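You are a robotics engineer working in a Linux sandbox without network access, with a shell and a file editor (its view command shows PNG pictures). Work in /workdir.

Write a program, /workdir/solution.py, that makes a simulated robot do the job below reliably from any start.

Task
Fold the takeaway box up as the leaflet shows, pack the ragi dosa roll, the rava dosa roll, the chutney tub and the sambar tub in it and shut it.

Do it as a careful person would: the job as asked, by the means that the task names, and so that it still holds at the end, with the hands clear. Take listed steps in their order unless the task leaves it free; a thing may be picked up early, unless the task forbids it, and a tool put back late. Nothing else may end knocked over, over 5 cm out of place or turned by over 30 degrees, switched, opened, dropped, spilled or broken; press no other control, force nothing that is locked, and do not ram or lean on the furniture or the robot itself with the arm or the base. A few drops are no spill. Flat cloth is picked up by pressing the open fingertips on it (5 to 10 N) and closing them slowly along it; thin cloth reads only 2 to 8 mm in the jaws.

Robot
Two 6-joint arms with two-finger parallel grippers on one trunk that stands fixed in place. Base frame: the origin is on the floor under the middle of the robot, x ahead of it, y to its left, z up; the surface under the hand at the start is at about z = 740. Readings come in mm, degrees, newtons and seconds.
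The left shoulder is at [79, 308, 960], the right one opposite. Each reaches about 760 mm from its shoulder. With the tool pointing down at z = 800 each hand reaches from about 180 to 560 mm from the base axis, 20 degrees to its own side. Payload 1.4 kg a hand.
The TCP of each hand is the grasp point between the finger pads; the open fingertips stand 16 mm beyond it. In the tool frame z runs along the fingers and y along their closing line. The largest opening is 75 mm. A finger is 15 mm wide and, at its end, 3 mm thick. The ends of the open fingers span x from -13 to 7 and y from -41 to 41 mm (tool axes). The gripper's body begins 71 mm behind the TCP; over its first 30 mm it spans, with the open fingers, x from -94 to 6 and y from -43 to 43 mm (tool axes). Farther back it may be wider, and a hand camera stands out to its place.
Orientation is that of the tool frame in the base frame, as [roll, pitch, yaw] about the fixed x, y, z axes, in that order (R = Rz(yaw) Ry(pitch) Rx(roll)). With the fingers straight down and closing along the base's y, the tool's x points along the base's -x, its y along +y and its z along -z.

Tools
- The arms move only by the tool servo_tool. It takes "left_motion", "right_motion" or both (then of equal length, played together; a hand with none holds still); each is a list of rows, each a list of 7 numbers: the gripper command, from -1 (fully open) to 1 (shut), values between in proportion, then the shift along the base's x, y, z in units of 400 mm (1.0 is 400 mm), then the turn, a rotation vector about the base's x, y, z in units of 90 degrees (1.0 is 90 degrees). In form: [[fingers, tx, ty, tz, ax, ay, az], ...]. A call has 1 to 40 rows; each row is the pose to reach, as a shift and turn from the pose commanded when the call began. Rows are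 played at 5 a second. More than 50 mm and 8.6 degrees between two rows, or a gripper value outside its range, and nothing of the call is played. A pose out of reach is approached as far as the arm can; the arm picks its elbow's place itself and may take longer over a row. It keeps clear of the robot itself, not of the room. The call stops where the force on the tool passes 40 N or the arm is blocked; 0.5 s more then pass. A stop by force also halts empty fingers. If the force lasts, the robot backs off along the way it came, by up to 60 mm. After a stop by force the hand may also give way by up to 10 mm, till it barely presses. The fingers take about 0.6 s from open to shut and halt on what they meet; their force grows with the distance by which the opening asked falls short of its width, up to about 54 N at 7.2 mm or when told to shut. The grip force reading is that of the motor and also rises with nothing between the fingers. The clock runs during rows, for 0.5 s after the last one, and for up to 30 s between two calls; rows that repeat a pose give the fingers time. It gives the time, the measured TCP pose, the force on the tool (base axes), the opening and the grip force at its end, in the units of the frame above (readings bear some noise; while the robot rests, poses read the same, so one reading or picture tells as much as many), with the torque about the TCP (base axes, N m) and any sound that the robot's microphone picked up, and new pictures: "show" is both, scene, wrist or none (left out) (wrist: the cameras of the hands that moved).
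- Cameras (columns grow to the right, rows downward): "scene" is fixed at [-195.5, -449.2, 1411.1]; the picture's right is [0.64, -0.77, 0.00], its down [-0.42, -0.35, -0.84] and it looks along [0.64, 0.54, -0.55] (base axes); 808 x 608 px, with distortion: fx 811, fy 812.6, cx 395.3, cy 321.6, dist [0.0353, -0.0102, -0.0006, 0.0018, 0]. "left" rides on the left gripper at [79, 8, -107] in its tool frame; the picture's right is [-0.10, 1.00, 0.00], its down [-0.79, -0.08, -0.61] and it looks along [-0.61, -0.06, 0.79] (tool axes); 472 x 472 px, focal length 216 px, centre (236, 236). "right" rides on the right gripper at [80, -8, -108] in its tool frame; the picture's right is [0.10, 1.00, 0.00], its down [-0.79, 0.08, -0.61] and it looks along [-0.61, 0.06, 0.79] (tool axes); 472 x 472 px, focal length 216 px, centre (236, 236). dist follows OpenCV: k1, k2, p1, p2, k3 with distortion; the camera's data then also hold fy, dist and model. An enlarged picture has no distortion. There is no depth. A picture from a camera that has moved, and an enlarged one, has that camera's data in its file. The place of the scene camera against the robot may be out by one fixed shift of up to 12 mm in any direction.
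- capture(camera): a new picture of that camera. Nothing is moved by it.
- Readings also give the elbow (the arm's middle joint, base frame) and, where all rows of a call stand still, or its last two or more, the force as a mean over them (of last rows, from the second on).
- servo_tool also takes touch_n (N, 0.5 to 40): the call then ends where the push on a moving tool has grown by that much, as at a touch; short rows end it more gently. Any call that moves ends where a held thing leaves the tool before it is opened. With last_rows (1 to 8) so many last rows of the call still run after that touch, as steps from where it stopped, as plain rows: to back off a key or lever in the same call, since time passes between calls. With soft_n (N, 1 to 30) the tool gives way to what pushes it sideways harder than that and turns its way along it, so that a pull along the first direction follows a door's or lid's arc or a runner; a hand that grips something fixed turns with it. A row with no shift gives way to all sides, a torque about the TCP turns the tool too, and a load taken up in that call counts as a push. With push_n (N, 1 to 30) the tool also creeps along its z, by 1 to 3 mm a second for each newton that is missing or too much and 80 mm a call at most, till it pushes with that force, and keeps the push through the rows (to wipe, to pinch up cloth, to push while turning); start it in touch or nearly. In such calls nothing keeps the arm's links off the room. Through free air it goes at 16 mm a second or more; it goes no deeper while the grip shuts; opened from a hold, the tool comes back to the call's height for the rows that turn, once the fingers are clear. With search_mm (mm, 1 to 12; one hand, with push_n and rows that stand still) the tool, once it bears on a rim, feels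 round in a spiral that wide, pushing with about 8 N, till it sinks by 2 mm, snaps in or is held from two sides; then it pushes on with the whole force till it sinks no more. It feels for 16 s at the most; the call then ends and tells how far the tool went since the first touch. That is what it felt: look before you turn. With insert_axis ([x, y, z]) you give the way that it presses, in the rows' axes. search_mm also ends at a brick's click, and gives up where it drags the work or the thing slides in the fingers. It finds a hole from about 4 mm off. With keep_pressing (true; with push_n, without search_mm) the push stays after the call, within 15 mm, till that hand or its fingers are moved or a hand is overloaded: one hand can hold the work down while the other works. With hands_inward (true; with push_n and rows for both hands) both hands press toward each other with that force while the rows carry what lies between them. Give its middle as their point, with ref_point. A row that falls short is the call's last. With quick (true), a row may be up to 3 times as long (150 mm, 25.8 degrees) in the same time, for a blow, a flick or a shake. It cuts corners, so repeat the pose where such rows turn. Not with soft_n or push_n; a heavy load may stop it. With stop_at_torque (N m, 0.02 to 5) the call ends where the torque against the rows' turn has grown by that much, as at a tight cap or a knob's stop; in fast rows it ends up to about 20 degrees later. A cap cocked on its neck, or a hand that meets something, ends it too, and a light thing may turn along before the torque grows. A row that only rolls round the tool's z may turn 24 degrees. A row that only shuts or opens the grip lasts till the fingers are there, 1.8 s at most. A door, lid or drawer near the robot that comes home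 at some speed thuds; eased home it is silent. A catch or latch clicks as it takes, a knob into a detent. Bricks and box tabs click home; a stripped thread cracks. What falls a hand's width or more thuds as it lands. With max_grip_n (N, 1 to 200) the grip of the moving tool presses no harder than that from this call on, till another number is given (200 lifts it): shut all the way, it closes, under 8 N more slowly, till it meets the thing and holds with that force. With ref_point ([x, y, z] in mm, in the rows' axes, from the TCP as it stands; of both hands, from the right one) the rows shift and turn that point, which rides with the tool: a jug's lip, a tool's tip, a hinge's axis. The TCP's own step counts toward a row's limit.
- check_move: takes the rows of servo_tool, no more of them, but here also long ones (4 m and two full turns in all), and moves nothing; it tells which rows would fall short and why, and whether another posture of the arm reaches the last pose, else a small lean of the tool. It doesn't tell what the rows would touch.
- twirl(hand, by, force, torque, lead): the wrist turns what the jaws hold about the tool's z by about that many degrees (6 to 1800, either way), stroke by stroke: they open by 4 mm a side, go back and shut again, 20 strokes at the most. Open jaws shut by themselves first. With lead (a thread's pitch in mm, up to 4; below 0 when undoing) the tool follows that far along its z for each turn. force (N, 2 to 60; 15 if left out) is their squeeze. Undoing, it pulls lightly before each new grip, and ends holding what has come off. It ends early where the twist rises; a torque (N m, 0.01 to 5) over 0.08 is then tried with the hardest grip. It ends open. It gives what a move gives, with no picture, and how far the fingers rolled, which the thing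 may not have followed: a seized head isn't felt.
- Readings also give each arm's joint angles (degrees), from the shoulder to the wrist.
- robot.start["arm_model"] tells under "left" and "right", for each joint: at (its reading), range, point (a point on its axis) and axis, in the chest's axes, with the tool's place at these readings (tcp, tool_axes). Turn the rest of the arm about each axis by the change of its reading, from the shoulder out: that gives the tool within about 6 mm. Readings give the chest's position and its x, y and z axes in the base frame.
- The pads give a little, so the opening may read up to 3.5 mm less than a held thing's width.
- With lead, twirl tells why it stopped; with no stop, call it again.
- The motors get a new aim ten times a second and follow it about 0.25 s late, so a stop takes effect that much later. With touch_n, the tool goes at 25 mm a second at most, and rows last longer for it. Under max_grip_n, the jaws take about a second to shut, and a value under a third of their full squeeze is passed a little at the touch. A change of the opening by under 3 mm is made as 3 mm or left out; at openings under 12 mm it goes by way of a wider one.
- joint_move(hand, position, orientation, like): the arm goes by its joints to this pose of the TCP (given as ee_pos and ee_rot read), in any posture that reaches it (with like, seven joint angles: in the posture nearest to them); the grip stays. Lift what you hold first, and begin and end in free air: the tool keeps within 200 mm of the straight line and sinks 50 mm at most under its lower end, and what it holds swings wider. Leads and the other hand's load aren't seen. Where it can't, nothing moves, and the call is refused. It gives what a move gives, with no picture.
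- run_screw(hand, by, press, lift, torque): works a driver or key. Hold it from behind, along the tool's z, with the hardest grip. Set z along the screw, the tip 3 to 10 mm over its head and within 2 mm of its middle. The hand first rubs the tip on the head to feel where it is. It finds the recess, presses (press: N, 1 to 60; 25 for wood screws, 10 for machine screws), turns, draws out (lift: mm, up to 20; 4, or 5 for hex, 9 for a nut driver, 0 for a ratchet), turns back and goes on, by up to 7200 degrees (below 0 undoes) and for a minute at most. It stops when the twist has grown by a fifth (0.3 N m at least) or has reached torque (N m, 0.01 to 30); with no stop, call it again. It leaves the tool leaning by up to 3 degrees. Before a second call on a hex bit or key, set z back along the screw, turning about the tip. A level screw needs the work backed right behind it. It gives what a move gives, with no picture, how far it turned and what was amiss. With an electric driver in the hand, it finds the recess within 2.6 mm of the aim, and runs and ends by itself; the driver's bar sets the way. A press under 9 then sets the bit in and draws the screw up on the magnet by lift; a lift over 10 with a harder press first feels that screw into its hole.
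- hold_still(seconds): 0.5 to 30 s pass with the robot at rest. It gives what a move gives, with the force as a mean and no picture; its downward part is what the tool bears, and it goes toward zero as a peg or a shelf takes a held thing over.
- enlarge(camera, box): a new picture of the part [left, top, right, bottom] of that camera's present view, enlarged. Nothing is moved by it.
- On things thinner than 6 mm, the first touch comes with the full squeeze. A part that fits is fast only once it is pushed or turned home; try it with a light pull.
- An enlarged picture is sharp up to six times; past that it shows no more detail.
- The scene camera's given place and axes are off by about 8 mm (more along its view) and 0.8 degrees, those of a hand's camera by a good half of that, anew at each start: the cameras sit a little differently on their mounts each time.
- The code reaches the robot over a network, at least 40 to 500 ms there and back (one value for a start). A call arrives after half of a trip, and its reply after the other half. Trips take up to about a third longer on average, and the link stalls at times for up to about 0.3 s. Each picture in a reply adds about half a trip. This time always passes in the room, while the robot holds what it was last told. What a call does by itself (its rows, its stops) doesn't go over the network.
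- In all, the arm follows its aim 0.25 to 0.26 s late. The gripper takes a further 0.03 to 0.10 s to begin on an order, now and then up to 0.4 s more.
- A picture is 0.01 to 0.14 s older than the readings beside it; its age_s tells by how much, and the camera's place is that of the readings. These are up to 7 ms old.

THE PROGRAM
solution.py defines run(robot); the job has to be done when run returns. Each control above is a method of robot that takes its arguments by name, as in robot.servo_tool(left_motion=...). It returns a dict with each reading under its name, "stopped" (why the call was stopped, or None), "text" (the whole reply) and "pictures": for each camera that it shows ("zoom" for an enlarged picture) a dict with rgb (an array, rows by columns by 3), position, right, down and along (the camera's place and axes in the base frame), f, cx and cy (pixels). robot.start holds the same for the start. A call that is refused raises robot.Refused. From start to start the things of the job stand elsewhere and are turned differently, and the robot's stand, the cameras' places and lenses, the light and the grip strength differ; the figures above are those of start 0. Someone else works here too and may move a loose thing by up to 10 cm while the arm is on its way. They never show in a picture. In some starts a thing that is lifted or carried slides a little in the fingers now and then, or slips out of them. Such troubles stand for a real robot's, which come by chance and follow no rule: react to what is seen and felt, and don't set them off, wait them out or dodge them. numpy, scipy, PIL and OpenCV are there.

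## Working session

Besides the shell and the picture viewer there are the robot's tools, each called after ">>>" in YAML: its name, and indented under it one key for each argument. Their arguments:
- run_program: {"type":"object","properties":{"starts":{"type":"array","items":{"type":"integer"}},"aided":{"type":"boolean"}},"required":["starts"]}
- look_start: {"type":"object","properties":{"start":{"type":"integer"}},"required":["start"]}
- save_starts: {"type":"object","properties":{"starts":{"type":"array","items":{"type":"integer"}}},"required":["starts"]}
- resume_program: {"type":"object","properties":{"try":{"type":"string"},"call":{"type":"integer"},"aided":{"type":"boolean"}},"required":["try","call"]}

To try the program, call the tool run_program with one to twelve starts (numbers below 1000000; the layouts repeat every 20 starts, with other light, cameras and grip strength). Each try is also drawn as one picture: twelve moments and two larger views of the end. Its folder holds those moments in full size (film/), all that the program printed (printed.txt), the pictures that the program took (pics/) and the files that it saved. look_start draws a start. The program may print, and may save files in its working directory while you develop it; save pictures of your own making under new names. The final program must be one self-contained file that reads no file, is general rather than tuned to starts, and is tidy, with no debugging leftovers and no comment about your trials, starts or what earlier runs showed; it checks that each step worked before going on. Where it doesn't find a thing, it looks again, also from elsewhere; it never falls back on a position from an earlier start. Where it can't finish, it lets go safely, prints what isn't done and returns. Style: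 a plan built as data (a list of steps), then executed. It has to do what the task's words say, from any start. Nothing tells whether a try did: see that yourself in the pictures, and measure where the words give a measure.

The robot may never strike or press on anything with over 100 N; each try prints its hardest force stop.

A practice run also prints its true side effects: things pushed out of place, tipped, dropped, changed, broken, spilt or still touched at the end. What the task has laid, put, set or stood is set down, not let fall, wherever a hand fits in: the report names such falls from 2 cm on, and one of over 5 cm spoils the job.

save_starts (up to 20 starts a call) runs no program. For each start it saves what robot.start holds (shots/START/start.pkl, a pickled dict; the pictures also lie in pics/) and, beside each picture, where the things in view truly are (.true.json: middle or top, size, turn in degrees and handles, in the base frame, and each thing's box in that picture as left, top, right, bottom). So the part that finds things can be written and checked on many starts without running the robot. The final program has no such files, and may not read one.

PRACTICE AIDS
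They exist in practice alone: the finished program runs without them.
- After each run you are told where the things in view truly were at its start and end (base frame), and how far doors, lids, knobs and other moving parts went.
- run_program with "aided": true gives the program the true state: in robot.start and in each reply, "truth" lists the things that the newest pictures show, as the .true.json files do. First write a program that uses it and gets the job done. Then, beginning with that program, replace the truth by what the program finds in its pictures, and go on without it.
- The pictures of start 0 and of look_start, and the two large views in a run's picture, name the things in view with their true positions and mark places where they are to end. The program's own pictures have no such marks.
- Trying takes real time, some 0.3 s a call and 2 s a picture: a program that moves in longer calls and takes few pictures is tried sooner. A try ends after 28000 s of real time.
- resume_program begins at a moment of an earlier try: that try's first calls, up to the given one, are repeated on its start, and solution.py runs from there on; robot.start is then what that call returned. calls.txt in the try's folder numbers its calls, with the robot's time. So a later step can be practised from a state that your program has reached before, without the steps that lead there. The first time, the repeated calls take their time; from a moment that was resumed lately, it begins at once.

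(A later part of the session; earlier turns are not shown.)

```bash
cd /workdir; cat s/e_cell.py
```

```text
# ------------------------------------------------------------ the workplace

GOOD = 14.0  # margin with which a planned move counts as safe
STAND = 165.0  # the robot's stand reaches out this far over the table
UNSEEN = 530.0  # the hands go no farther out before the table has been seen
SURE = 0.6  # how well a picture has to bear the box out


def fan(leans, azimuths=range(0, 360, 30), cameras=range(0, 360, 30)):
    """Tool axes that point down, or lean from that, in every direction."""
    ways = [(0, 0)] * (0 in leans) + [(lean, a) for lean in leans if lean for a in azimuths]
    lean, azimuth, camera = np.array([(*way, c) for way in ways for c in cameras], float).T
    return aim(mix(-UP, heading(azimuth), lean), heading(camera)), lean


class Cell:
    """The robot, and what it knows of the table before it."""

    def __init__(self, robot):
        self.robot, self.arms = robot, Arms(robot)
        self.box, self.level, self.table_edge = None, TABLE, 0.0
        self.things, self.packed = {}, {}  # those on the table, and the (u, v, turn) of those in the box
        self.fixtures = np.array(list(itertools.product([UNSEEN], range(-700, 701, 20), TABLE + np.arange(0, 360, 20))))
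        self.mirrored = False  # whether the blank lay with its front wall to the right
        self.cameras = {}  # each hand's tint and mount
        self.retries = 0  # how often the present piece of work has been tried in vain
        self.lost = None  # where a thing was last had, if it is neither on the table nor in the box now

    def contents(self, box=None):
        box = box or self.box
        return {name: Thing(name, *box.at(u, v)[:2], box.yaw + yaw, TABLE + CARD) for name, (u, v, yaw) in self.packed.items()}

    def clutter(self, *without):
        """Points on all that is neither the box nor in it."""
        return np.vstack([self.fixtures] + [thing.points for name, thing in self.things.items() if name not in without])

    def tree(self, box=None, without=()):
        box_points = [] if box is None else [box.points(without)]
        return cKDTree(np.vstack([self.clutter()] + box_points))

    def travel(self, hand, tip, R, width):
        self.arms.travel(hand, tip, R, width, self.tree(self.box), self.level)

    def park(self, *hands):
        for hand in hands or HANDS:
            if norm(self.arms.sent(hand)[0] - PARKED[hand][0]) > 5:
                self.travel(hand, *PARKED[hand], self.arms.jaws[hand])

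    def vantage(self, hand, points, wanted, distances=(300, 360, 420), camera=180):
        """Bring a hand's camera to where it sees these points along a wanted direction; False if it can't."""
        R = np.tile(fan((0, 10, 20, 30, 40, 50), range(0, 360, 20))[0], (len(distances), 1, 1))
        distance = np.repeat(distances, len(R) // len(distances))
        sight = mix(R[..., 2], -R[..., 0], 11)
        eyes = (points.min(axis=0) + points.max(axis=0)) / 2 - times(distance, sight)
        tips = eyes - R @ CAMERA
        balls, margin = body(hand, tips, R, OPEN)
        tree = cKDTree(np.vstack([self.tree(self.box).data, points]))
        room = np.minimum(arm_gap(balls, self.arms.balls(OTHER[hand])), clearance(balls, tree) - 15)
        margin = np.minimum(np.minimum(margin, room), tips[:, 2] - self.level - 60)
        x, y, z = np.moveaxis((points[::len(points) // 80 + 1] - eyes[:, None]) @ R, -1, 0)
        shown = ((x < 0.14 * z) & (x > -0.55 * z) & (np.abs(y) < 0.8 * z - 0.6 * x)).mean(axis=1)
        score = 80 * shown - 40 * norm(sight - wanted) + 4 * R[..., 0] @ heading(camera) - 0.08 * distance
        best = np.argmax(score + 10 * np.minimum(margin, 15))
        if margin[best] > 5:
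            self.arms.travel(hand, tips[best], R[best], OPEN, tree, self.level)
        return margin[best] > 5

    def picture(self, hand):
        picture = self.robot.capture(camera=hand)["pictures"][hand]
        return picture, hand, self.arms.joints(hand), self.arms.balls(OTHER[hand])

    def look(self, hand):
        return View(*self.picture(hand), *self.cameras[hand])

    def sweep(self, offset=0):
        """Pictures of the whole table."""
        pictures = []
        for hand, s in zip(HANDS, (1, -1)):
            self.park(OTHER[hand])
            for x, y in ((560, 430 + offset), (290, 430 + offset), (290, 110 + offset), (560, 110 + offset)):
                row = np.linspace([x, s * y - 300, TABLE], [x, s * y + 300, TABLE], 21)
                if self.vantage(hand, row, unit(row[10] - [230, s * (0.8 * y + 30), 1120]), (340 + 0.2 * x,)):
                    pictures.append(self.picture(hand))
        self.park()
        return pictures

    def explore(self, offset):
        """Find the blank, the things and the leaflet, and learn from the blank how cameras and joints are off."""
        self.box, pictures, views = None, self.sweep(offset), []
        for hand in HANDS:
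            tint = tint_of([picture for picture, by, _, _ in pictures if by == hand])
            own = [picture for picture in pictures if picture[1] == hand]
            mounts = np.array([View(*picture, tint, np.zeros(3)).mount_error() for picture in own])
            self.cameras[hand] = tint, np.ma.median(np.ma.masked_invalid(mounts), axis=0).filled(0)
            views += [View(*picture, *self.cameras[hand]) for picture in own]
        card = [(from_above(views, lambda view: view.card - 0.5, TABLE), stencil(420, blank_shape))]
        guess, found = match(card, range(0, 360, 5))[0], []
        for place in (guess, match(card, guess[2] + np.arange(150, 211, 5))[0]):
            box = calibrate(Box(*place, TABLE), views)
            found.append((likeness(box, views), box))
        self.box = calibrate(max(found, key=lambda pair: pair[0])[1], views)
        self.take_stock(views)
        for hand, s in zip(HANDS, (1, -1)):
            for azimuth, camera in ((-90, 90), (-20, 270)):
                if self.vantage(hand, self.box.points(), mix(-UP, heading(s * azimuth), 35), (280, 320), s * camera):
                    views.append(self.look(hand))
            self.park(hand)
        self.box = calibrate(self.box, views)
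        if min(fits(self.box, view) for view in views) < SURE:
            raise Trouble("the pictures do not agree on where the blank lies")
        self.take_stock(views)

    def take_stock(self, views):
        missing = [name for name in LOOKS if not self.spot(name, views, 0.43)]
        known = np.vstack([self.box.points()] + [thing.points for thing in self.things.values()])
        self.table_edge, self.fixtures = read_table(views, known)
        if missing:
            raise Trouble(f"the {missing[0]} is not to be seen")

    def spot(self, name, views, least=0.5):
        """Note where the pictures show a thing, on the table or in the box; False if they don't."""
        known = {**self.things, **self.contents()}
        place, score = spot(name, views, [known[other].foot[:2] for other in known if other != name and "platter" not in (name, other)])
        note("spot", name[:4], place, round(float(score), 2), quiet=True)
        if score < least:
            return False
        box, platter = self.box, self.things.get("platter")
        u, v, _ = (np.r_[place[:2], TABLE] - box.origin) @ np.column_stack([box.U, box.V, UP])
        self.things.pop(name, None), self.packed.pop(name, None)
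        if abs(u) < SIDE_U and abs(v) < END_V and box.angles["inner wall"] > 60:
            self.packed[name] = u, v, place[2] - box.yaw
        else:
            on_platter = name != "platter" and platter and norm(place[:2] - platter.foot[:2]) < 70
            self.things[name] = Thing(name, *place, TABLE + (4 if on_platter else 0))
        return True

    def seek(self, name, near):
        """Look for a thing from above: near these points first, then all over the table."""
        for point in near:
            points = point + 110 * heading(np.arange(0, 360, 30))
            for hand in sorted(HANDS, key=lambda hand: norm(point - SHOULDER[hand])):
                found = self.vantage(hand, points, -UP, (290, 340)) and self.spot(name, [self.look(hand)])
                self.park(hand)
                if found:
                    return
        if not self.spot(name, [View(*picture, *self.cameras[picture[1]]) for picture in self.sweep()]):
            raise Trouble(f"the {name} is not to be seen")

    def survey(self, loose=(), former=None):
        """Look the box over from both sides, and from farther off if it is not as expected.

        former: the box before the last piece of work, which may have come to nothing.
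        """
        guesses, views = [self.box] + ([former.moved(*self.box.place)] if former else []), []
        for distances, lean in (((300, 360, 420), 30), ((440,), 12), ((400,), 45)):
            for hand in HANDS:
                toward = unit((self.box.origin - SHOULDER[hand]) * [0.4, 1, 0])
                if self.vantage(hand, np.vstack([box.points() for box in guesses]), mix(-UP, toward, lean), distances):
                    views.append(self.look(hand))
                self.park(hand)
            self.box = find_again(guesses, views, loose)
            note_box("survey", self, views)
            support = [fits(self.box, view) for view in views] or [0]
            if min(support) > 0.75:
                break
            locked = min(guesses[0].angles[name] for name in FRONT_CREASES) > 75
            guesses, loose = guesses + [self.box], [*loose, *(LID_CREASES if locked else ALL_CREASES)]
        if np.mean(support) < SURE + 0.05:
            self.box = guesses[0]
            raise Trouble("the box cannot be made out")
        for name in PLACES:
            if self.box.angles["back wall"] > 25 and self.box.angles["lid"] < 50:
                self.spot(name, views)

    def confirm(self, hand, *loose, held=None, sure=SURE):
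        """See from where a hand stands now just how the box lies to it."""
        view = self.look(hand)
        others = [thing.points for thing in self.contents().values() if self.box.angles["lid"] < 50]
        view.hide(np.vstack(others + [view.eye if held is None else held]), 10)
        box = refine(self.box, [view], (12, 9, 7, 5, 4, 3), dict.fromkeys(loose, 4.0), drift=10)
        note_box("confirm", self, [view], box)
        if fits(box, view) < sure or norm(box.origin - self.box.origin) > 30:
            raise Trouble("the box is not where it was")
        self.box, self.arms.bias[hand] = box, view.error[3:]

    def retreat(self):
        """Let go, take both hands away from whatever they are at, and park them."""
        arms, tree = self.arms, self.tree(self.box)
        for hand in sorted(HANDS, key=lambda hand: -arms.pose(hand)[0][2]):
            tip, R = arms.pose(hand)
            width = min(arms.width(hand) + 26 * (arms.width(hand) > arms.jaws[hand] + 0.8), OPEN)
            ways = unit([-R[:, 2], UP - R[:, 2], UP, *(UP + heading(a) for a in range(0, 360, 45))])
            balls, margin = body(hand, tip + times([[25], [50], [75]], ways), R * np.ones((3, len(ways), 1, 1)), width)
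            room = np.minimum(clearance(balls, tree), arm_gap(balls, arms.balls(OTHER[hand]))).clip(max=25).mean(axis=0)
            if clearance(body(hand, tip, R, width)[0], tree) > 40 and tip[2] > self.level + 60:
                continue
            for way in ways[np.argsort(-room - 3 * np.minimum(margin.min(axis=0), 0) + np.arange(len(ways)).clip(max=3) * 2)][:4]:
                with contextlib.suppress(Trouble):
                    arms.go(hand, (arms.pose(hand)[0], R, width), step=15, rest=3, max_grip_n=200)
                    arms.go(hand, (tip + 75 * way,), step=15)
                    break
        for hand in HANDS * 2:
            with contextlib.suppress(Trouble):
                self.park(hand)

    def free(self, box, poses):
        """Room round the box at each of these (x, y, yaw), and whether the table bears it there."""
        local = (box.points()[::5] - box.origin) @ np.column_stack([box.U, box.V, UP])
        x, y, yaw = np.asarray(poses, float).T
        tree, room = self.tree(), np.full(len(x), 30.0)
        for u, v, z in local:
            points = np.c_[x + u * cos(yaw) - v * sin(yaw), y + u * sin(yaw) + v * cos(yaw), np.full(len(x), self.level + z)]
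            room = np.minimum.reduce([room, tree.query(points, distance_upper_bound=30)[0], points[:, 0] - STAND + 60 * (z < 15)])
        borne = x - SIDE_U * np.abs(cos(yaw)) - END_V * np.abs(sin(yaw)) - self.table_edge + 30
        return np.minimum(room, borne)


def judge(hand, tips, R, widths, forces, tree):
    """Balls that a hand sweeps in a piece of work, as it is and as it is commanded, and its least margin."""
    balls, margin = body(hand, tips, R, widths)
    aimed, aimed_margin = body(hand, *pushing(hand, tips, R, forces), widths)
    least = min(margin.min(), aimed_margin.min() + 8, clearance(balls, tree).min() * 2)
    return np.concatenate([balls, aimed]), least


class Hold:
    """One hand's shut fingers pressing the box to the table, or standing as a stop for it, while the other works."""
    AXES, LEANS = fan((0, 15, 28, 40))

    def __init__(self, cell, box, hand, spots, work, weight, later=(), push=0 * UP, facing=0 * UP):
        """facing: for a stop, the way from it to the box."""
        self.cell, self.hand, self.weight, self.box, self.aside = cell, hand, weight, box, -16 * facing
        tips = np.repeat(box.at(*np.transpose(spots), CARD * (1 - norm(facing))), len(self.AXES), axis=0)
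        R = np.tile(self.AXES, (len(spots), 1, 1))
        tips += times(overhang(R), UP) - times(overhang(R, facing), facing)
        cost = np.tile(self.LEANS, len(spots)) * 0.3 + np.repeat(np.arange(len(spots)), len(self.AXES))
        balls, margin = body(hand, tips, R, 0)
        self.margin = -100.0
        keep = margin > 0
        if not keep.any():
            return
        tips, R, cost, balls, margin = tips[keep], R[keep], cost[keep], balls[keep], margin[keep]
        aimed_tips, aimed_R = pushing(hand, tips, R, -weight * UP - push)
        aimed, aimed_margin = body(hand, aimed_tips, aimed_R, 0)
        tree = cKDTree(np.vstack([cell.clutter()] + [state.points(without=("base",)) for state in (box, *later)]))
        for lift in (45, 90):
            margin = np.minimum(margin, body(hand, tips + self.aside + UP * lift, R, 0)[1] + 10)
        margin = np.minimum(margin + 10, aimed_margin + 15)
        for sweep in (balls, aimed):
            margin[margin > 0] = np.minimum(margin[margin > 0], arm_gap(sweep[margin > 0], work) + 10)
        for lift in (0, 30, 60, 90):
            margin[margin > 0] = np.minimum(margin[margin > 0], 2 * clearance(balls[margin > 0] + self.aside + UP * lift, tree, True))
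        best = np.argmax(np.minimum(margin, 26) - cost - 0.12 * norm(aimed_tips - tips) - 100 * (margin <= 0))
        self.margin, self.tip, self.R = margin[best], tips[best], R[best]

    def against(self, push):
        """The row that holds the box against the other hand's push."""
        return pushing(self.hand, self.tip, self.R, -self.weight * UP - 0.6 * push * [1, 1, 0])

    def down(self, sure=SURE):
        cell, hand = self.cell, self.hand
        cell.travel(hand, self.tip + self.aside + UP * 90, self.R, 0)
        cell.confirm(hand, sure=sure)
        shift, spin = self.box.change_to(cell.box)
        tip = spin @ self.tip + shift
        cell.arms.go(hand, (tip + self.aside + UP * 40,), (tip + self.aside + UP * 8,), (tip + UP * 8,), step=16)
        cell.arms.go(hand, pushing(hand, tip - UP * 2, self.R, -7 * UP), step=5, rest=1)
        self.tip = cell.arms.pose(hand)[0]
        cell.arms.go(hand, self.against(0 * UP), step=8)

    def off(self):
        self.cell.park(OTHER[self.hand])
        tip = self.cell.arms.pose(self.hand)[0]
        self.cell.arms.go(self.hand, (tip, self.R), (tip + UP * 8,), (tip + self.aside + UP * 10,), (tip + self.aside + UP * 90,), step=16)


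class Lane:
    """The upright plane across a crease, in which a hand pushes a panel over: x runs inward, z up."""

    def __init__(self, cell, hand, crease, inward, camera):
        self.cell, self.hand, self.crease, self.inward = cell, hand, crease, inward
        self.camera, self.hold = camera, None

    def point(self, x, z):
        return self.crease + times(x, self.inward) + times(z, UP)

    def pose(self, x, z, lean, width, finger=-1):
        """The hand's pose with its outer (-1) or inner (1) finger at a point."""
        R = aim(mix(-UP, self.inward, lean), self.camera * np.cross(self.inward, UP))
        return self.point(x, z) - times(finger * width / 2, mix(self.inward, UP, lean)), R

    def judge(self, rows, tree):
        """Rate rows of (x, z, lean, opening, push inward, push up)."""
        x, z, lean, width, push, lift = np.array(rows, float).T
        return judge(self.hand, *self.pose(x, z, lean, width), width, times(push, self.inward) + times(lift, UP), tree)

    def finger(self, finger=-1):
        tip, R = self.cell.arms.pose(self.hand)
        return tip + finger * R[:, 1] * np.sign(R[:, 1] @ self.inward) * self.cell.arms.width(self.hand) / 2

    def where(self, finger=-1):
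        offset = self.finger(finger) - self.crease
        return np.array([offset @ self.inward, offset[2]])

    def felt(self, finger=-1):
        force = self.cell.arms.force(self.hand, self.finger(finger))
        return np.array([force @ self.inward, force[2]])

    def stroke(self, rows, finger=-1, step=9, rest=0, **options):
        """Go through rows of (x, z, lean, opening, push inward, push up) in one go."""
        forces = [self.inward * row[4] + UP * row[5] for row in rows]
        paths = {self.hand: [(*pushing(self.hand, *self.pose(*row[:4], finger), force, self.point(*row[:2])), row[3])
                             for row, force in zip(rows, forces)]}
        if self.hold:
            paths[self.hold.hand] = [self.hold.against(force) for force in forces]
        self.cell.arms.move(paths, step, rest, **options)
        trace(self, finger)

    def put(self, x, z, lean, width, force=(0, 0), **options):
        self.stroke([(x, z, lean, width, *force)], **options)

    def track(self, x, z, lean, width, least, most, finger=-1, rest=0):
        """Go to a point, making up for the force met so far, within bounds."""
        self.put(x, z, lean, width, np.clip(self.felt(finger), least, most), finger=finger, rest=rest)

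    def feel_table(self, x, lean, width):
        """Lower the outer finger to the table, and count heights from there."""
        below = overhang(self.pose(x, 0, lean, width)[1]) * (width == 0)
        self.put(x, below + 18, lean, width, step=20)
        for z in below + np.array([4, 0, -4, -8, -12]):
            self.put(x, z, lean, width, rest=1)
            if self.where()[1] > z + 2.5:
                break
        self.crease = self.crease + UP * (self.where()[1] - below)


class WallGrip:
    """A hand gripping a standing wall, to shift or tilt the box by it."""

    def __init__(self, cell, box, hands, walls, motion, work=None):
        """motion: the turns and shifts, as (R, t), that the box is to go through."""
        self.cell, self.margin, best = cell, -100.0, -1e9
        turns, shifts = map(np.array, zip(*motion))
        for wall, along in walls:
            _, crease, away, _ = PANELS[wall]
            flat = np.add(crease, np.multiply(away, 28)) + along * np.abs(away[::-1])
            tip = box.on(wall, flat) if wall != "front wall" else box.at(along, -EAR_V, 27)
            line = box.U * away[1] - box.V * away[0]
            tree = cell.tree(box, without=(wall, "wall top", "inner wall") if wall == "front wall" else (wall,))
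            for hand, camera, lean in itertools.product(hands, (1, -1), (0, 15, -15, 30, -30)):
                R = aim(mix(-UP, line, lean), camera * line)
                before, margin = body(hand, tip - np.outer((0, 30, 65), R[:, 2]), R * np.ones((3, 1, 1)), 44)
                balls, on_way = body(hand, turns @ tip + shifts, turns @ R, 10)
                after = body(hand, turns[-1] @ (tip - 60 * R[:, 2]) + shifts[-1], turns[-1] @ R, 30)[1]
                margin = min(margin.min(), on_way.min(), after)
                if margin < 0:
                    continue
                others = body(OTHER[hand], *PARKED[OTHER[hand]], OPEN)[0] if work is None else work
                margin = min(margin + 5, arm_gap(balls, others).min() + 10, 2 * clearance(before, tree).min() + 10)
                score = min(margin, 30) - 0.25 * abs(lean) - 0.02 * abs(along)
                if score > best:
                    best, self.margin, self.hand, self.tip, self.R, self.box = score, margin, hand, tip, R, box
                    self.thickness = 9 if wall == "front wall" else CARD

    def take(self):
        cell, hand = self.cell, self.hand
        cell.travel(hand, self.tip - 65 * self.R[:, 2], self.R, 44)
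        cell.confirm(hand)
        shift, spin = self.box.change_to(cell.box)
        self.tip, self.R = spin @ self.tip + shift, spin @ self.R
        cell.arms.go(hand, (self.tip - 50 * self.R[:, 2], self.R), (self.tip,), step=25)
        cell.arms.go(hand, (None, None, 0), rest=3)
        if not 0.8 < cell.arms.width(hand) < self.thickness + 4:
            raise Trouble("the wall is not in the jaws")

    def let_go(self):
        tip, R = self.cell.arms.sent(self.hand)
        self.cell.arms.go(self.hand, (tip, R, 32), rest=2)
        self.cell.arms.go(self.hand, (tip - 65 * R[:, 2],), step=25)
```

```bash
cd /workdir; sed -n 1,400p s/f_ops.py
```

```text
# ----------------------------------------------------------- moving the box

def glide(box, goal, lags=(1, 1, 1)):
    """Poses (x, y, yaw) from where the box stands to a goal; what has a greater lag changes later on the way."""
    change = np.array([*(goal[:2] - box.origin[:2]), wrap(goal[2] - box.yaw)])
    count = int(max(norm(change[:2]) / 18, abs(change[2]) / 5) * max(lags) ** 0.5) + 2
    return box.place + np.linspace(0, 1, count)[:, None] ** lags * change


def way_round(cell, box, goal, least, straight):
    """The lags of a glide that leaves the box so much room, or None."""
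    for lags in [(1, 1, 1)] + [(4, 1, 4), (1, 1, 4), (4, 1, 1), (4, 4, 1), (1, 4, 1), (1, 4, 4)] * (not straight):
        if cell.free(box, glide(box, goal, lags)).min() >= least:
            return lags
    return None


class Carry:
    """Slide the box over the table by one of its standing walls."""

    def __init__(self, cell, box, goal, lags):
        self.cell, self.goal, self.lags = cell, goal, lags
        walls = [(f"{side} side", v) for side in SIDES.values() for v in (0, -35, 35) if box.angles[f"{side} side"] > 65]
        if box.angles["inner wall"] > 80:
            walls += [("front wall", u) for u in (0, -35, 35)]
        motion = [box.change_to(box.moved(*pose))[::-1] for pose in glide(box, goal, lags)]
        self.grip = WallGrip(cell, box, HANDS, walls, motion)
        self.margin = self.grip.margin

    def run(self):
        cell, grip = self.cell, self.grip
        grip.take()
        changes = [cell.box.change_to(cell.box.moved(*pose)) for pose in glide(cell.box, self.goal, self.lags)]
        cell.arms.go(grip.hand, *((spin @ grip.tip + shift + UP, spin @ grip.R) for shift, spin in changes), rest=1)
        cell.box = cell.box.moved(*self.goal)
        grip.let_go()


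class Drag:
    """Slide the flat blank over the table under the fingertips; it cannot be turned this way."""
    WEIGHT = 12.0

    def __init__(self, cell, box, goal):
        self.cell, self.goal, self.shift = cell, goal, np.array([*(goal[:2] - box.origin[:2]), 0])
        self.tip = box.at(0, 60, CARD)
        R, lean = fan((0, 15, 28))
        options = []
        for hand in HANDS:
            margin = np.minimum.reduce([body(hand, self.tip + offset + UP * z, R, 0)[1]
                                        for offset in (0, self.shift) for z in (-10, 90)])
            score = np.minimum(margin, 40) - 0.5 * lean
            options.append((score.max(), margin[np.argmax(score)], hand, R[np.argmax(score)]))
        _, self.margin, self.hand, self.R = max(options, key=lambda option: option[0])

    def run(self):
        cell, arms, hand = self.cell, self.cell.arms, self.hand
        cell.travel(hand, self.tip + UP * 90, self.R, 0)
        cell.confirm(hand)
        arms.go(hand, (self.tip + UP * 8,), step=20)
        arms.go(hand, pushing(hand, self.tip - UP * 2, self.R, -5 * UP), step=5, rest=1)
        start = arms.pose(hand)[0]
        force = self.WEIGHT * (0.45 * unit(self.shift) - UP)
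        shares = np.linspace(0, 1, int(norm(self.shift) / 14) + 2)
        arms.go(hand, pushing(hand, start, self.R, -self.WEIGHT * UP),
                *(pushing(hand, start + self.shift * k, self.R, force) for k in shares), step=15, rest=1)
        end = arms.pose(hand)[0]
        cell.box = cell.box.moved(*(cell.box.origin + end - start)[:2], cell.box.yaw)
        arms.go(hand, (end, self.R), (end + UP * 10,), (end + UP * 90,), step=16)


def arrange(cell, plan, wanted):
    """Plan a piece of work, after bringing the box as near to a wanted (x, y, yaw) as suits it."""
    for attempt in range(4):
        box, poses, cost = cell.box, cell.box.place[None], [0]
        flat = max(box.angles["left side"], box.angles["right side"]) < 65
        least = min(15, cell.free(box, poses)[0] - 2)
        if wanted is not None:
            x, y, yaw = (wanted[0], -wanted[1], 180 - wanted[2]) if cell.mirrored else wanted
            yaws = [box.yaw] if flat else yaw + np.arange(-50, 51, 10)
            others = np.array(list(itertools.product(x + np.arange(-80, 121, 20), y + np.arange(-240, 241, 20), yaws)))
            poses = np.vstack([poses, others[cell.free(box, others) > max(least, 8)]])
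            cost = np.hypot(norm((poses[:, :2] - [x, y]) * [1.5, 1]), 3 * wrap(poses[:, 2] - yaw))
            cost[0] -= 60 + 100 * attempt
        best = (0, None, None, None)
        for rank, index in enumerate(np.argsort(cost)[:500]):
            if rank > 160 and best[0] > 5:
                break
            work, part = plan(box.moved(*poses[index]))
            margin, shift = work.margin + (4 if index == 0 else 0), None
            if index and margin > best[0]:
                lags = way_round(cell, box, poses[index], min(least, 6), flat)
                if lags is None:
                    continue
                shift = Drag(cell, box, poses[index]) if flat else Carry(cell, box, poses[index], lags)
                margin = min(margin, shift.margin + 6)
            if margin > best[0]:
                best = (margin, work, part, shift)
            if margin >= GOOD:
                break
        margin, work, part, shift = best
        note("arrange", part, box.place, float(margin), shift and shift.goal, quiet=True)
        if work is None:
            break
        if shift:
            shift.run()
            cell.park()
        if not (shift and flat):
            return work, part
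        cell.survey()
    raise Trouble("there is no place for the box where the hands can do this")


# ----------------------------------------------------------------- folding

class SideFold:
    """Pry a side wall off the table by its edge and press it right over, so that it springs back upright."""
    KEY_ROWS = [(-62, 90, 8, OPEN, 0, 0), (-62, 0, 8, OPEN, 0, 0), (-52, 0, 8, OPEN, 13, 0), (-30, 35, 8, OPEN, 9, 0),
                (0, 45, 8, 40, 6, 0), (46, 15, 8, 25, 4, -20)]

    def __init__(self, cell, box, name):
        self.cell, self.name, self.margin = cell, name, -100.0
        s = self.s = signs(name)[0]
        self.ears = [f"{SIDES[s]} {end} ear" for end in ENDS.values()]
        self.loose = [{name: range(0, 111, 4)}] + [{ear: range(-80, 31, 5)} for ear in self.ears]
        tree, options = cell.tree(), []
        for hand, v, camera in itertools.product(HANDS, (0, -25, 25, -50, 50), (1, -1)):
            lane = Lane(cell, hand, box.at(s * SIDE_U, v), -s * box.U, camera)
            work, margin = lane.judge(self.KEY_ROWS, tree)
            on_table = lane.point(-75, 0)[0] - cell.table_edge
            options.append((min(margin, on_table + 10), v, lane, work))
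        for margin, v, lane, work in sorted(options, key=lambda option: -min(option[0], 40))[:6]:
            if margin <= max(self.margin, 0):
                continue
            holder = OTHER[lane.hand]
            toward = np.sign((SHOULDER[holder] - box.origin) @ box.V)
            spots = [(s * u, v + toward * dv) for u, dv in ((0, 30), (0, 42), (-12, 42), (0, 54)) if abs(v + toward * dv) < 85]
            hold = Hold(cell, box, holder, spots, work, 20, push=lane.inward * 8)
            if min(margin, hold.margin) > self.margin:
                self.margin, self.lane, self.hold, self.v = min(margin, hold.margin), lane, hold, v
            if self.margin > 28:
                break

    def press_edge(self, angle, push):
        """Bring the pad against the wall's edge; tells where that edge is."""
        lane = self.lane
        height, down = max(WALL * sin(angle) - 9, 0), -3 * (angle < 10)
        lane.stroke([(-WALL * cos(angle) - 12, height + z, 8, OPEN, 0, down) for z in (3, 0)], step=14, rest=1)
        lane.put(-WALL * cos(angle), height, 8, OPEN, (3, down))
        for share in (0.55, 1):
            lane.put(lane.where()[0], height, 8, OPEN, (push * share, down), step=14)
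            if lane.where()[0] > 16 - WALL * cos(angle):
                self.back_off()
                raise Trouble("the finger rode over the wall's edge")
        return lane.where()[0]

    def back_off(self):
        x, z = self.lane.where()
        self.lane.stroke([(x, z + 3, 8, OPEN, 0, 0), (-67, max(z + 3, 20), 8, OPEN, 0, 0)], step=20)

    def pry(self):
        """A brisk lift by friction, after which the edge stays clear of the table."""
        x = self.press_edge(0, 13)
        rows = [(x + WALL * (1 - cos(a)), WALL * sin(a), 8, OPEN, 13, lift) for a, lift in ((5, 3), (13, 3), (22, 2), (30, 1))]
        self.lane.stroke(rows + rows[-1:] + [(x, 27, 8, OPEN, 0, 0), (-66, 22, 8, OPEN, 0, 0)], step=22)

    def lift(self, start):
        """Carry the edge up by friction till the wall is steep enough to be pushed."""
        lane = self.lane
        x = self.press_edge(start, 12)
        for before, angle in itertools.pairwise([start] + [a for a in (25, 42) if a > start]):
            lane.put(lane.where()[0] + WALL * (cos(before) - cos(angle)), WALL * sin(angle) - 8, 8, OPEN, (12, 0))
            if lane.where()[0] > x + WALL * (cos(start) - cos(angle)) + 28:
                self.back_off()
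                raise Trouble("the finger slipped off the wall's edge")

    def run(self):
        cell, lane = self.cell, self.lane
        self.hold.down()
        cell.travel(lane.hand, *lane.pose(-62, 90, 8, OPEN), OPEN)
        cell.confirm(lane.hand)
        lane.crease, lane.inward, lane.hold = cell.box.at(self.s * SIDE_U, self.v), -self.s * cell.box.U, self.hold
        lane.feel_table(-64, 8, OPEN)
        angle = cell.box.angles[self.name]
        if angle < 7:
            self.pry()
            angle = 9
        if angle < 42:
            self.lift(angle)
        for a in (55, 75, 95, 112, 126):
            lane.track(-44 * cos(a) - 1.5, 44 * sin(a), 8, OPEN if a < 80 else 40, (0, -4), (9, 2))
        for x, z in ((36, 33), (43, 26), (46, 19), (46, 14), (46, 14)):
            lane.track(x, z, 8, 25, (2, -20), (4, 0))
        for a in (150, 125, 105, 88):
            lane.put(-45 * cos(a) - 3, 45 * sin(a) + 2, 8, 25)
        lane.put(-12, 46, 8, 45)
        lane.put(-12, 90, 8, 45, step=25)
        cell.box = cell.box.folded({self.name: 90, **dict.fromkeys(self.ears, -40)})
        self.hold.off()


class GripFold:
    """Grip a panel, turn it far over its crease, bring it back to square and let go."""

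    def __init__(self, cell, box, name, goal, grips, schedules, spots, weight):
        """grips: (point, tool axes) on the flat panel; schedules: first and last angles of the other creases."""
        self.cell, self.name, self.margin = cell, name, -100.0
        self.loose = [{other: box.angles[other] + np.arange(-24, 25, 4) for other in schedules[0]}, {name: range(-60, 121, 4)}]
        start, clutter, options = box.angles[name], cell.tree(), []
        for schedule, ahead in itertools.product(schedules, (0, 14)):
            angles = np.r_[np.arange(start + ahead, goal - 4, 8), goal]
            states = [{other: first + (last - first) * k for other, (first, last) in schedule.items()} | {name: angle}
                      for angle, k in zip(angles, np.linspace(0, 1, len(angles)))]
            frames = self.frames(box, states)
            for hand, grip in itertools.product(HANDS, grips):
                tips, R = self.poses(frames, grip)
                balls, margin = body(hand, tips, R, CARD)
                before, ready = body(hand, tips[0] - np.outer((0, 50), R[0, :, 2]), R[[0, 0]], 48)
                margin = np.minimum.accumulate(np.minimum(margin + 8, 2 * clearance(balls, clutter)))
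                count = np.sum(margin > GOOD) - 1
                if ready.min() > 4 and count > 2 and angles[count - 1] > min(start + 60, goal - 13):
                    least = min(margin[count], ready.min() + 10)
                    score = angles[count - 1] + min(least, 30) - 0.3 * ahead
                    options.append((score, least, hand, grip, states[:count], np.concatenate([balls[:count + 1:2], before])))
        for _, margin, hand, grip, states, work in sorted(options, key=lambda option: -option[0])[:5]:
            hold = Hold(cell, box, OTHER[hand], spots, work, weight, [box.folded(states[1]), box.folded(states[-1])])
            if min(margin, hold.margin) > self.margin:
                self.margin, self.hand, self.grip, self.states, self.hold = min(margin, hold.margin), hand, grip, states, hold
            if self.margin >= GOOD:
                break

    def frames(self, box, states):
        """The panel as it stands now, turned as in the first state; then the panel in each state."""
        frames = [box.folded(state).frame(self.name) for state in states]
        return [(*box.frame(self.name), frames[0][1])] + [(shift, axes, axes) for shift, axes in frames]

    @staticmethod
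    def poses(frames, grip):
        shifts, axes, facing = map(np.array, zip(*frames))
        return shifts + axes[..., :2] @ grip[0], facing @ grip[1]

    def way(self, states):
        return list(zip(*self.poses(self.frames(self.cell.box, states), self.grip)))

    def run(self):
        cell, arms, hand, name = self.cell, self.cell.arms, self.hand, self.name
        self.hold.down()
        tip, R = self.way(self.states)[0]
        cell.travel(hand, tip - 50 * R[:, 2], R, 48)
        cell.confirm(hand, *self.states[0])
        over, first, *way = self.way(self.states)
        arms.go(hand, over, (None, None, 16), first, step=18, rest=1)
        arms.go(hand, (None, None, 0), rest=3)
        if not 0.8 < arms.width(hand) < 7:
            raise Trouble(f"the {name} is not in the jaws")
        note(name, hand, self.states[0], self.states[-1], self.margin, true_angles(), quiet=True)
        arms.go(hand, *way, step=15, rest=8)
        note("  top", arms.width(hand), true_angles(), quiet=True)
        settled = max(0.62 * (self.states[-1][name] - 12), self.states[0][name])
        back = [state for state in self.states[::-1] if state[name] > settled + 3]
        back.append({**(back or self.states)[-1], name: settled})
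        way = self.way(back)[1:]
        arms.go(hand, *way, step=15)
        arms.go(hand, (None, None, 30), rest=3)
        tip, R = way[-1]
        arms.go(hand, (tip - 55 * R[:, 2],), step=20)
        cell.box = cell.box.folded({name: settled})
        self.hold.off()


def ear_fold(cell, box, name):
    s, t = signs(name)
    down = np.array([-s, 0.0, 0])
    grips = [(np.array([s * (SIDE_U + 32), t * (EAR_V + 40 + 4 * camera)]), aim(down, np.array([0, t * camera, 0.0])))
             for camera in (1, -1)]
    spots = [(s * u, t * v) for u, v in ((0, -20), (-25, -20), (0, -50), (-30, -50), (-40, 30))]
    return GripFold(cell, box, name, 163, grips, [{f"{SIDES[s]} side": (90, 90)}], spots, 12)


def wing_fold(cell, box, name):
    s = signs(name)[0]
    out, down = np.array([s, 0.0, 0]), np.array([0, -1.0, 0])
    grips = [(np.array([s * (WING_U + 33), 296.0]), aim(mix(down, -out, slant), camera * out))
             for camera, slant in ((1, 20), (1, 30), (-1, 5))]
    a, b = box.angles["back wall"], box.angles["lid"]
    schedules = [{"back wall": (a + first, a + last), "lid": (b + first / 2, b + last / 2)}
                 for first, last in ((0, 0), (0, 20), (14, 20), (14, 36))]
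    spots = [(-s * u, v) for u, v in ((40, -30), (55, -50), (20, -55), (55, 0))]
    return GripFold(cell, box, name, 150, grips, schedules, spots, 16)


def flap_fold(cell, box, name):
    down, across = np.array([0, -1.0, 0]), np.array([1.0, 0, 0])
    grips = [(np.array([camera * u, FLAP_V + 22]), aim(mix(down, across, -0.6 * camera * u), camera * across))
             for camera in (1, -1) for u in (0, 25, 40)]  # off the middle, the fingers' broad side faces away from the wing
    a, b = box.angles["back wall"], box.angles["lid"]
    schedules = [{"back wall": (a + first, a - last), "lid": (b + first / 2, b - last / 2)}
                 for first in (0, 20) for last in (4, 10)]
    spots = [(u, v) for u in (-55, 55) for v in (-50, 0, 50)]
    return GripFold(cell, box, name, 124, grips, schedules, spots, 18)


class FrontFold:
    """Raise the front wall, roll the inner wall over the ears and press its tabs home."""
    KEY_ROWS = [(-135, 60, 50, 0, 0, 0), (-135, 8, 50, 0, 0, 0), (-60, 24, 50, 0, 6, 0), (-3, 48, 35, 0, 6, 0),
                (-30, 45, 35, 52, 4, -6), (0, 22, 0, 30, 8, -8), (0, 11, 0, 30, 8, -15), (3, 54, 0, 0, 0, -22)]
    RAISING = [(-84, 24, 50), (-72, 24, 50), (-60, 24, 50), (-48, 24, 50), (-39, 29, 47), (-29, 36, 43),
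               (-19, 41, 38), (-11, 45, 35), (-7, 48, 35)]
    ROLLING = [(-8, 64, 35, 0), (0, 82, 35, 20), (10, 83, 35, 52), (20, 78, 35, 52), (28, 68, 33, 52), (32, 57, 30, 52),
               (32, 46, 26, 50), (28, 36, 21, 43)]
    loose = [FRONT_CREASES]

    def __init__(self, cell, box, name):
        self.cell, self.margin = cell, -100.0
        tree = cell.tree()
        tipped = turn(box.U, -2.5)
        raised = [(np.eye(3), 0 * UP), (tipped, box.origin - tipped @ box.origin + UP * 38)]
        for hand, u, camera in itertools.product(HANDS, (0, -20, 20), (1, -1)):
            lane = Lane(cell, hand, box.at(u, -END_V), box.V, camera)
            work, margin = lane.judge(self.KEY_ROWS, tree)
            margin = min(margin, 30 - abs(u) / 4)
            if margin <= max(self.margin, 0):
                continue
            hold = Hold(cell, box, OTHER[hand], [(u, v) for v in (20, 35, 50, 65)], work, 18, push=box.V * 6)
            walls = [(f"{side} side", v) for side in SIDES.values() for v in (-30, 10)]
            grip = WallGrip(cell, box, [OTHER[hand]], walls, raised, work[:3])
            if min(margin, hold.margin, grip.margin) > self.margin:
                self.margin, self.lane, self.u = min(margin, hold.margin, grip.margin), lane, u
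                self.hold, self.grip = hold, grip

    def get_under(self):
        """The other hand lifts the box by a side, so that the finger can slip under the front; tells how far it went."""
        cell, lane, grip = self.cell, self.lane, self.grip
        low = np.vstack([cell.box.on(name, PANEL_POINTS[name]) for name in ("base", *FRONT_CREASES)]) - lane.crease
        entry = min((low[low[:, 2] < 16] @ lane.inward).min() + 14 + 4 * cell.retries, -30)
        lane.feel_table(-135, 50, 0)
        lane.put(-135, 7, 50, 0)
        grip.take()
        tipped = turn(cell.box.U, -2.5) @ grip.R
        cell.arms.go(grip.hand, (grip.tip + UP * 38, tipped), step=10, rest=1)
        lane.put(entry, 7, 50, 0, step=15)
        cell.arms.go(grip.hand, (grip.tip + UP * 9, tipped), step=8)
        grip.let_go()
        before = cell.box
        self.hold.down(sure=SURE / 2)  # the box is propped up on the finger
        shift, spin = before.change_to(cell.box)
        lane.crease, lane.inward = spin @ lane.crease + shift, spin @ lane.inward
        return entry

    def raise_wall(self, entry):
        lane = self.lane
        lane.hold = self.hold
        for x, z, lean in [(entry + 5, 17, 50)] + [row for row in self.RAISING if row[0] > entry + 9]:
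            lane.track(x, z, lean, 0, (2, -2), (9, 6))
            if lane.felt()[0] > 12.5:
                lane.put(*lane.where(), lean, 0)
                raise Trouble("the finger jams against the front")
        lane.hold = None

    def run(self):
        cell, lane = self.cell, self.lane
        cell.travel(lane.hand, *lane.pose(-135, 60, 50, 0), 0)
        cell.confirm(lane.hand)
        lane.crease, lane.inward = cell.box.at(self.u, -END_V), cell.box.V
        self.raise_wall(self.get_under())
        for x, z, lean, width in self.ROLLING:
            lane.track(x, z, lean, width, (0, -9), (4, 1), finger=1)
        for z, lean, width in ((22, 14, 36), (22, 4, 31), (17, 0, 30), (13, 0, 30), (13, 0, 30)):
            lane.track(-3, z, lean, width, (5, -22), (7, -4), rest=1)
        for width in (22, 14, 0, 0):
            lane.put(-2, max(lane.where()[1], 13), 0, width, (4, -3), rest=2)
        if cell.arms.width(lane.hand) > 12:
            raise Trouble("the inner wall does not go down")
        x, z = lane.where() + [cell.arms.width(lane.hand) / 2, 0]
        for sunk, squeeze in enumerate((28, 20, 14, 10)):
            if cell.arms.clicks < 2:
                lane.put(x, z - sunk, 0, 0, (0, -19), rest=2, max_grip_n=squeeze)
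        lane.put(x, z, 0, 0)
        lane.put(x - 11, 13, 0, 22, rest=2, max_grip_n=200)
        lane.put(x - 11, 75, 0, 22, step=20)
        lane.put(x, 75, 0, 0, rest=2)
        lane.put(x, 55, 0, 0)
        for push in (5, 12, 18):
            lane.put(x, max(lane.where()[1], 48), 0, 0, (0, -push), rest=2)
        lane.put(x, 62, 0, 0)
        lane.put(x, 100, 0, 0, step=25)
        note("clicks", cell.arms.clicks, quiet=True)
        if cell.arms.clicks >= 2:
            self.loose = ()
        cell.box = cell.box.folded(dict.fromkeys([*FRONT_CREASES, "left front ear", "right front ear"], 90))
        self.hold.off()


class BackFold:
    """Tilt the tray, set a finger under the lid near its hinge and lower the tray; then push the lid on over."""
    TILT, REACH = 40, 112
    APPROACH = [(-335, 90, 50), (-265, 100, 60), (-190, 115, 68)]
    RAISING = [(40, 36, 72), (32, 42, 70), (22, 48, 68), (11, 54, 66), (0, 60, 62), (0, 72, 58), (0, 84, 55), (0, 95, 52)]
    CLOSING = [(25, 120, 50), (37, 120, 45), (48, 116, 40), (58, 110, 35), (68, 104, 30), (78, 98, 30)]
    loose = [BACK_CREASES]
```

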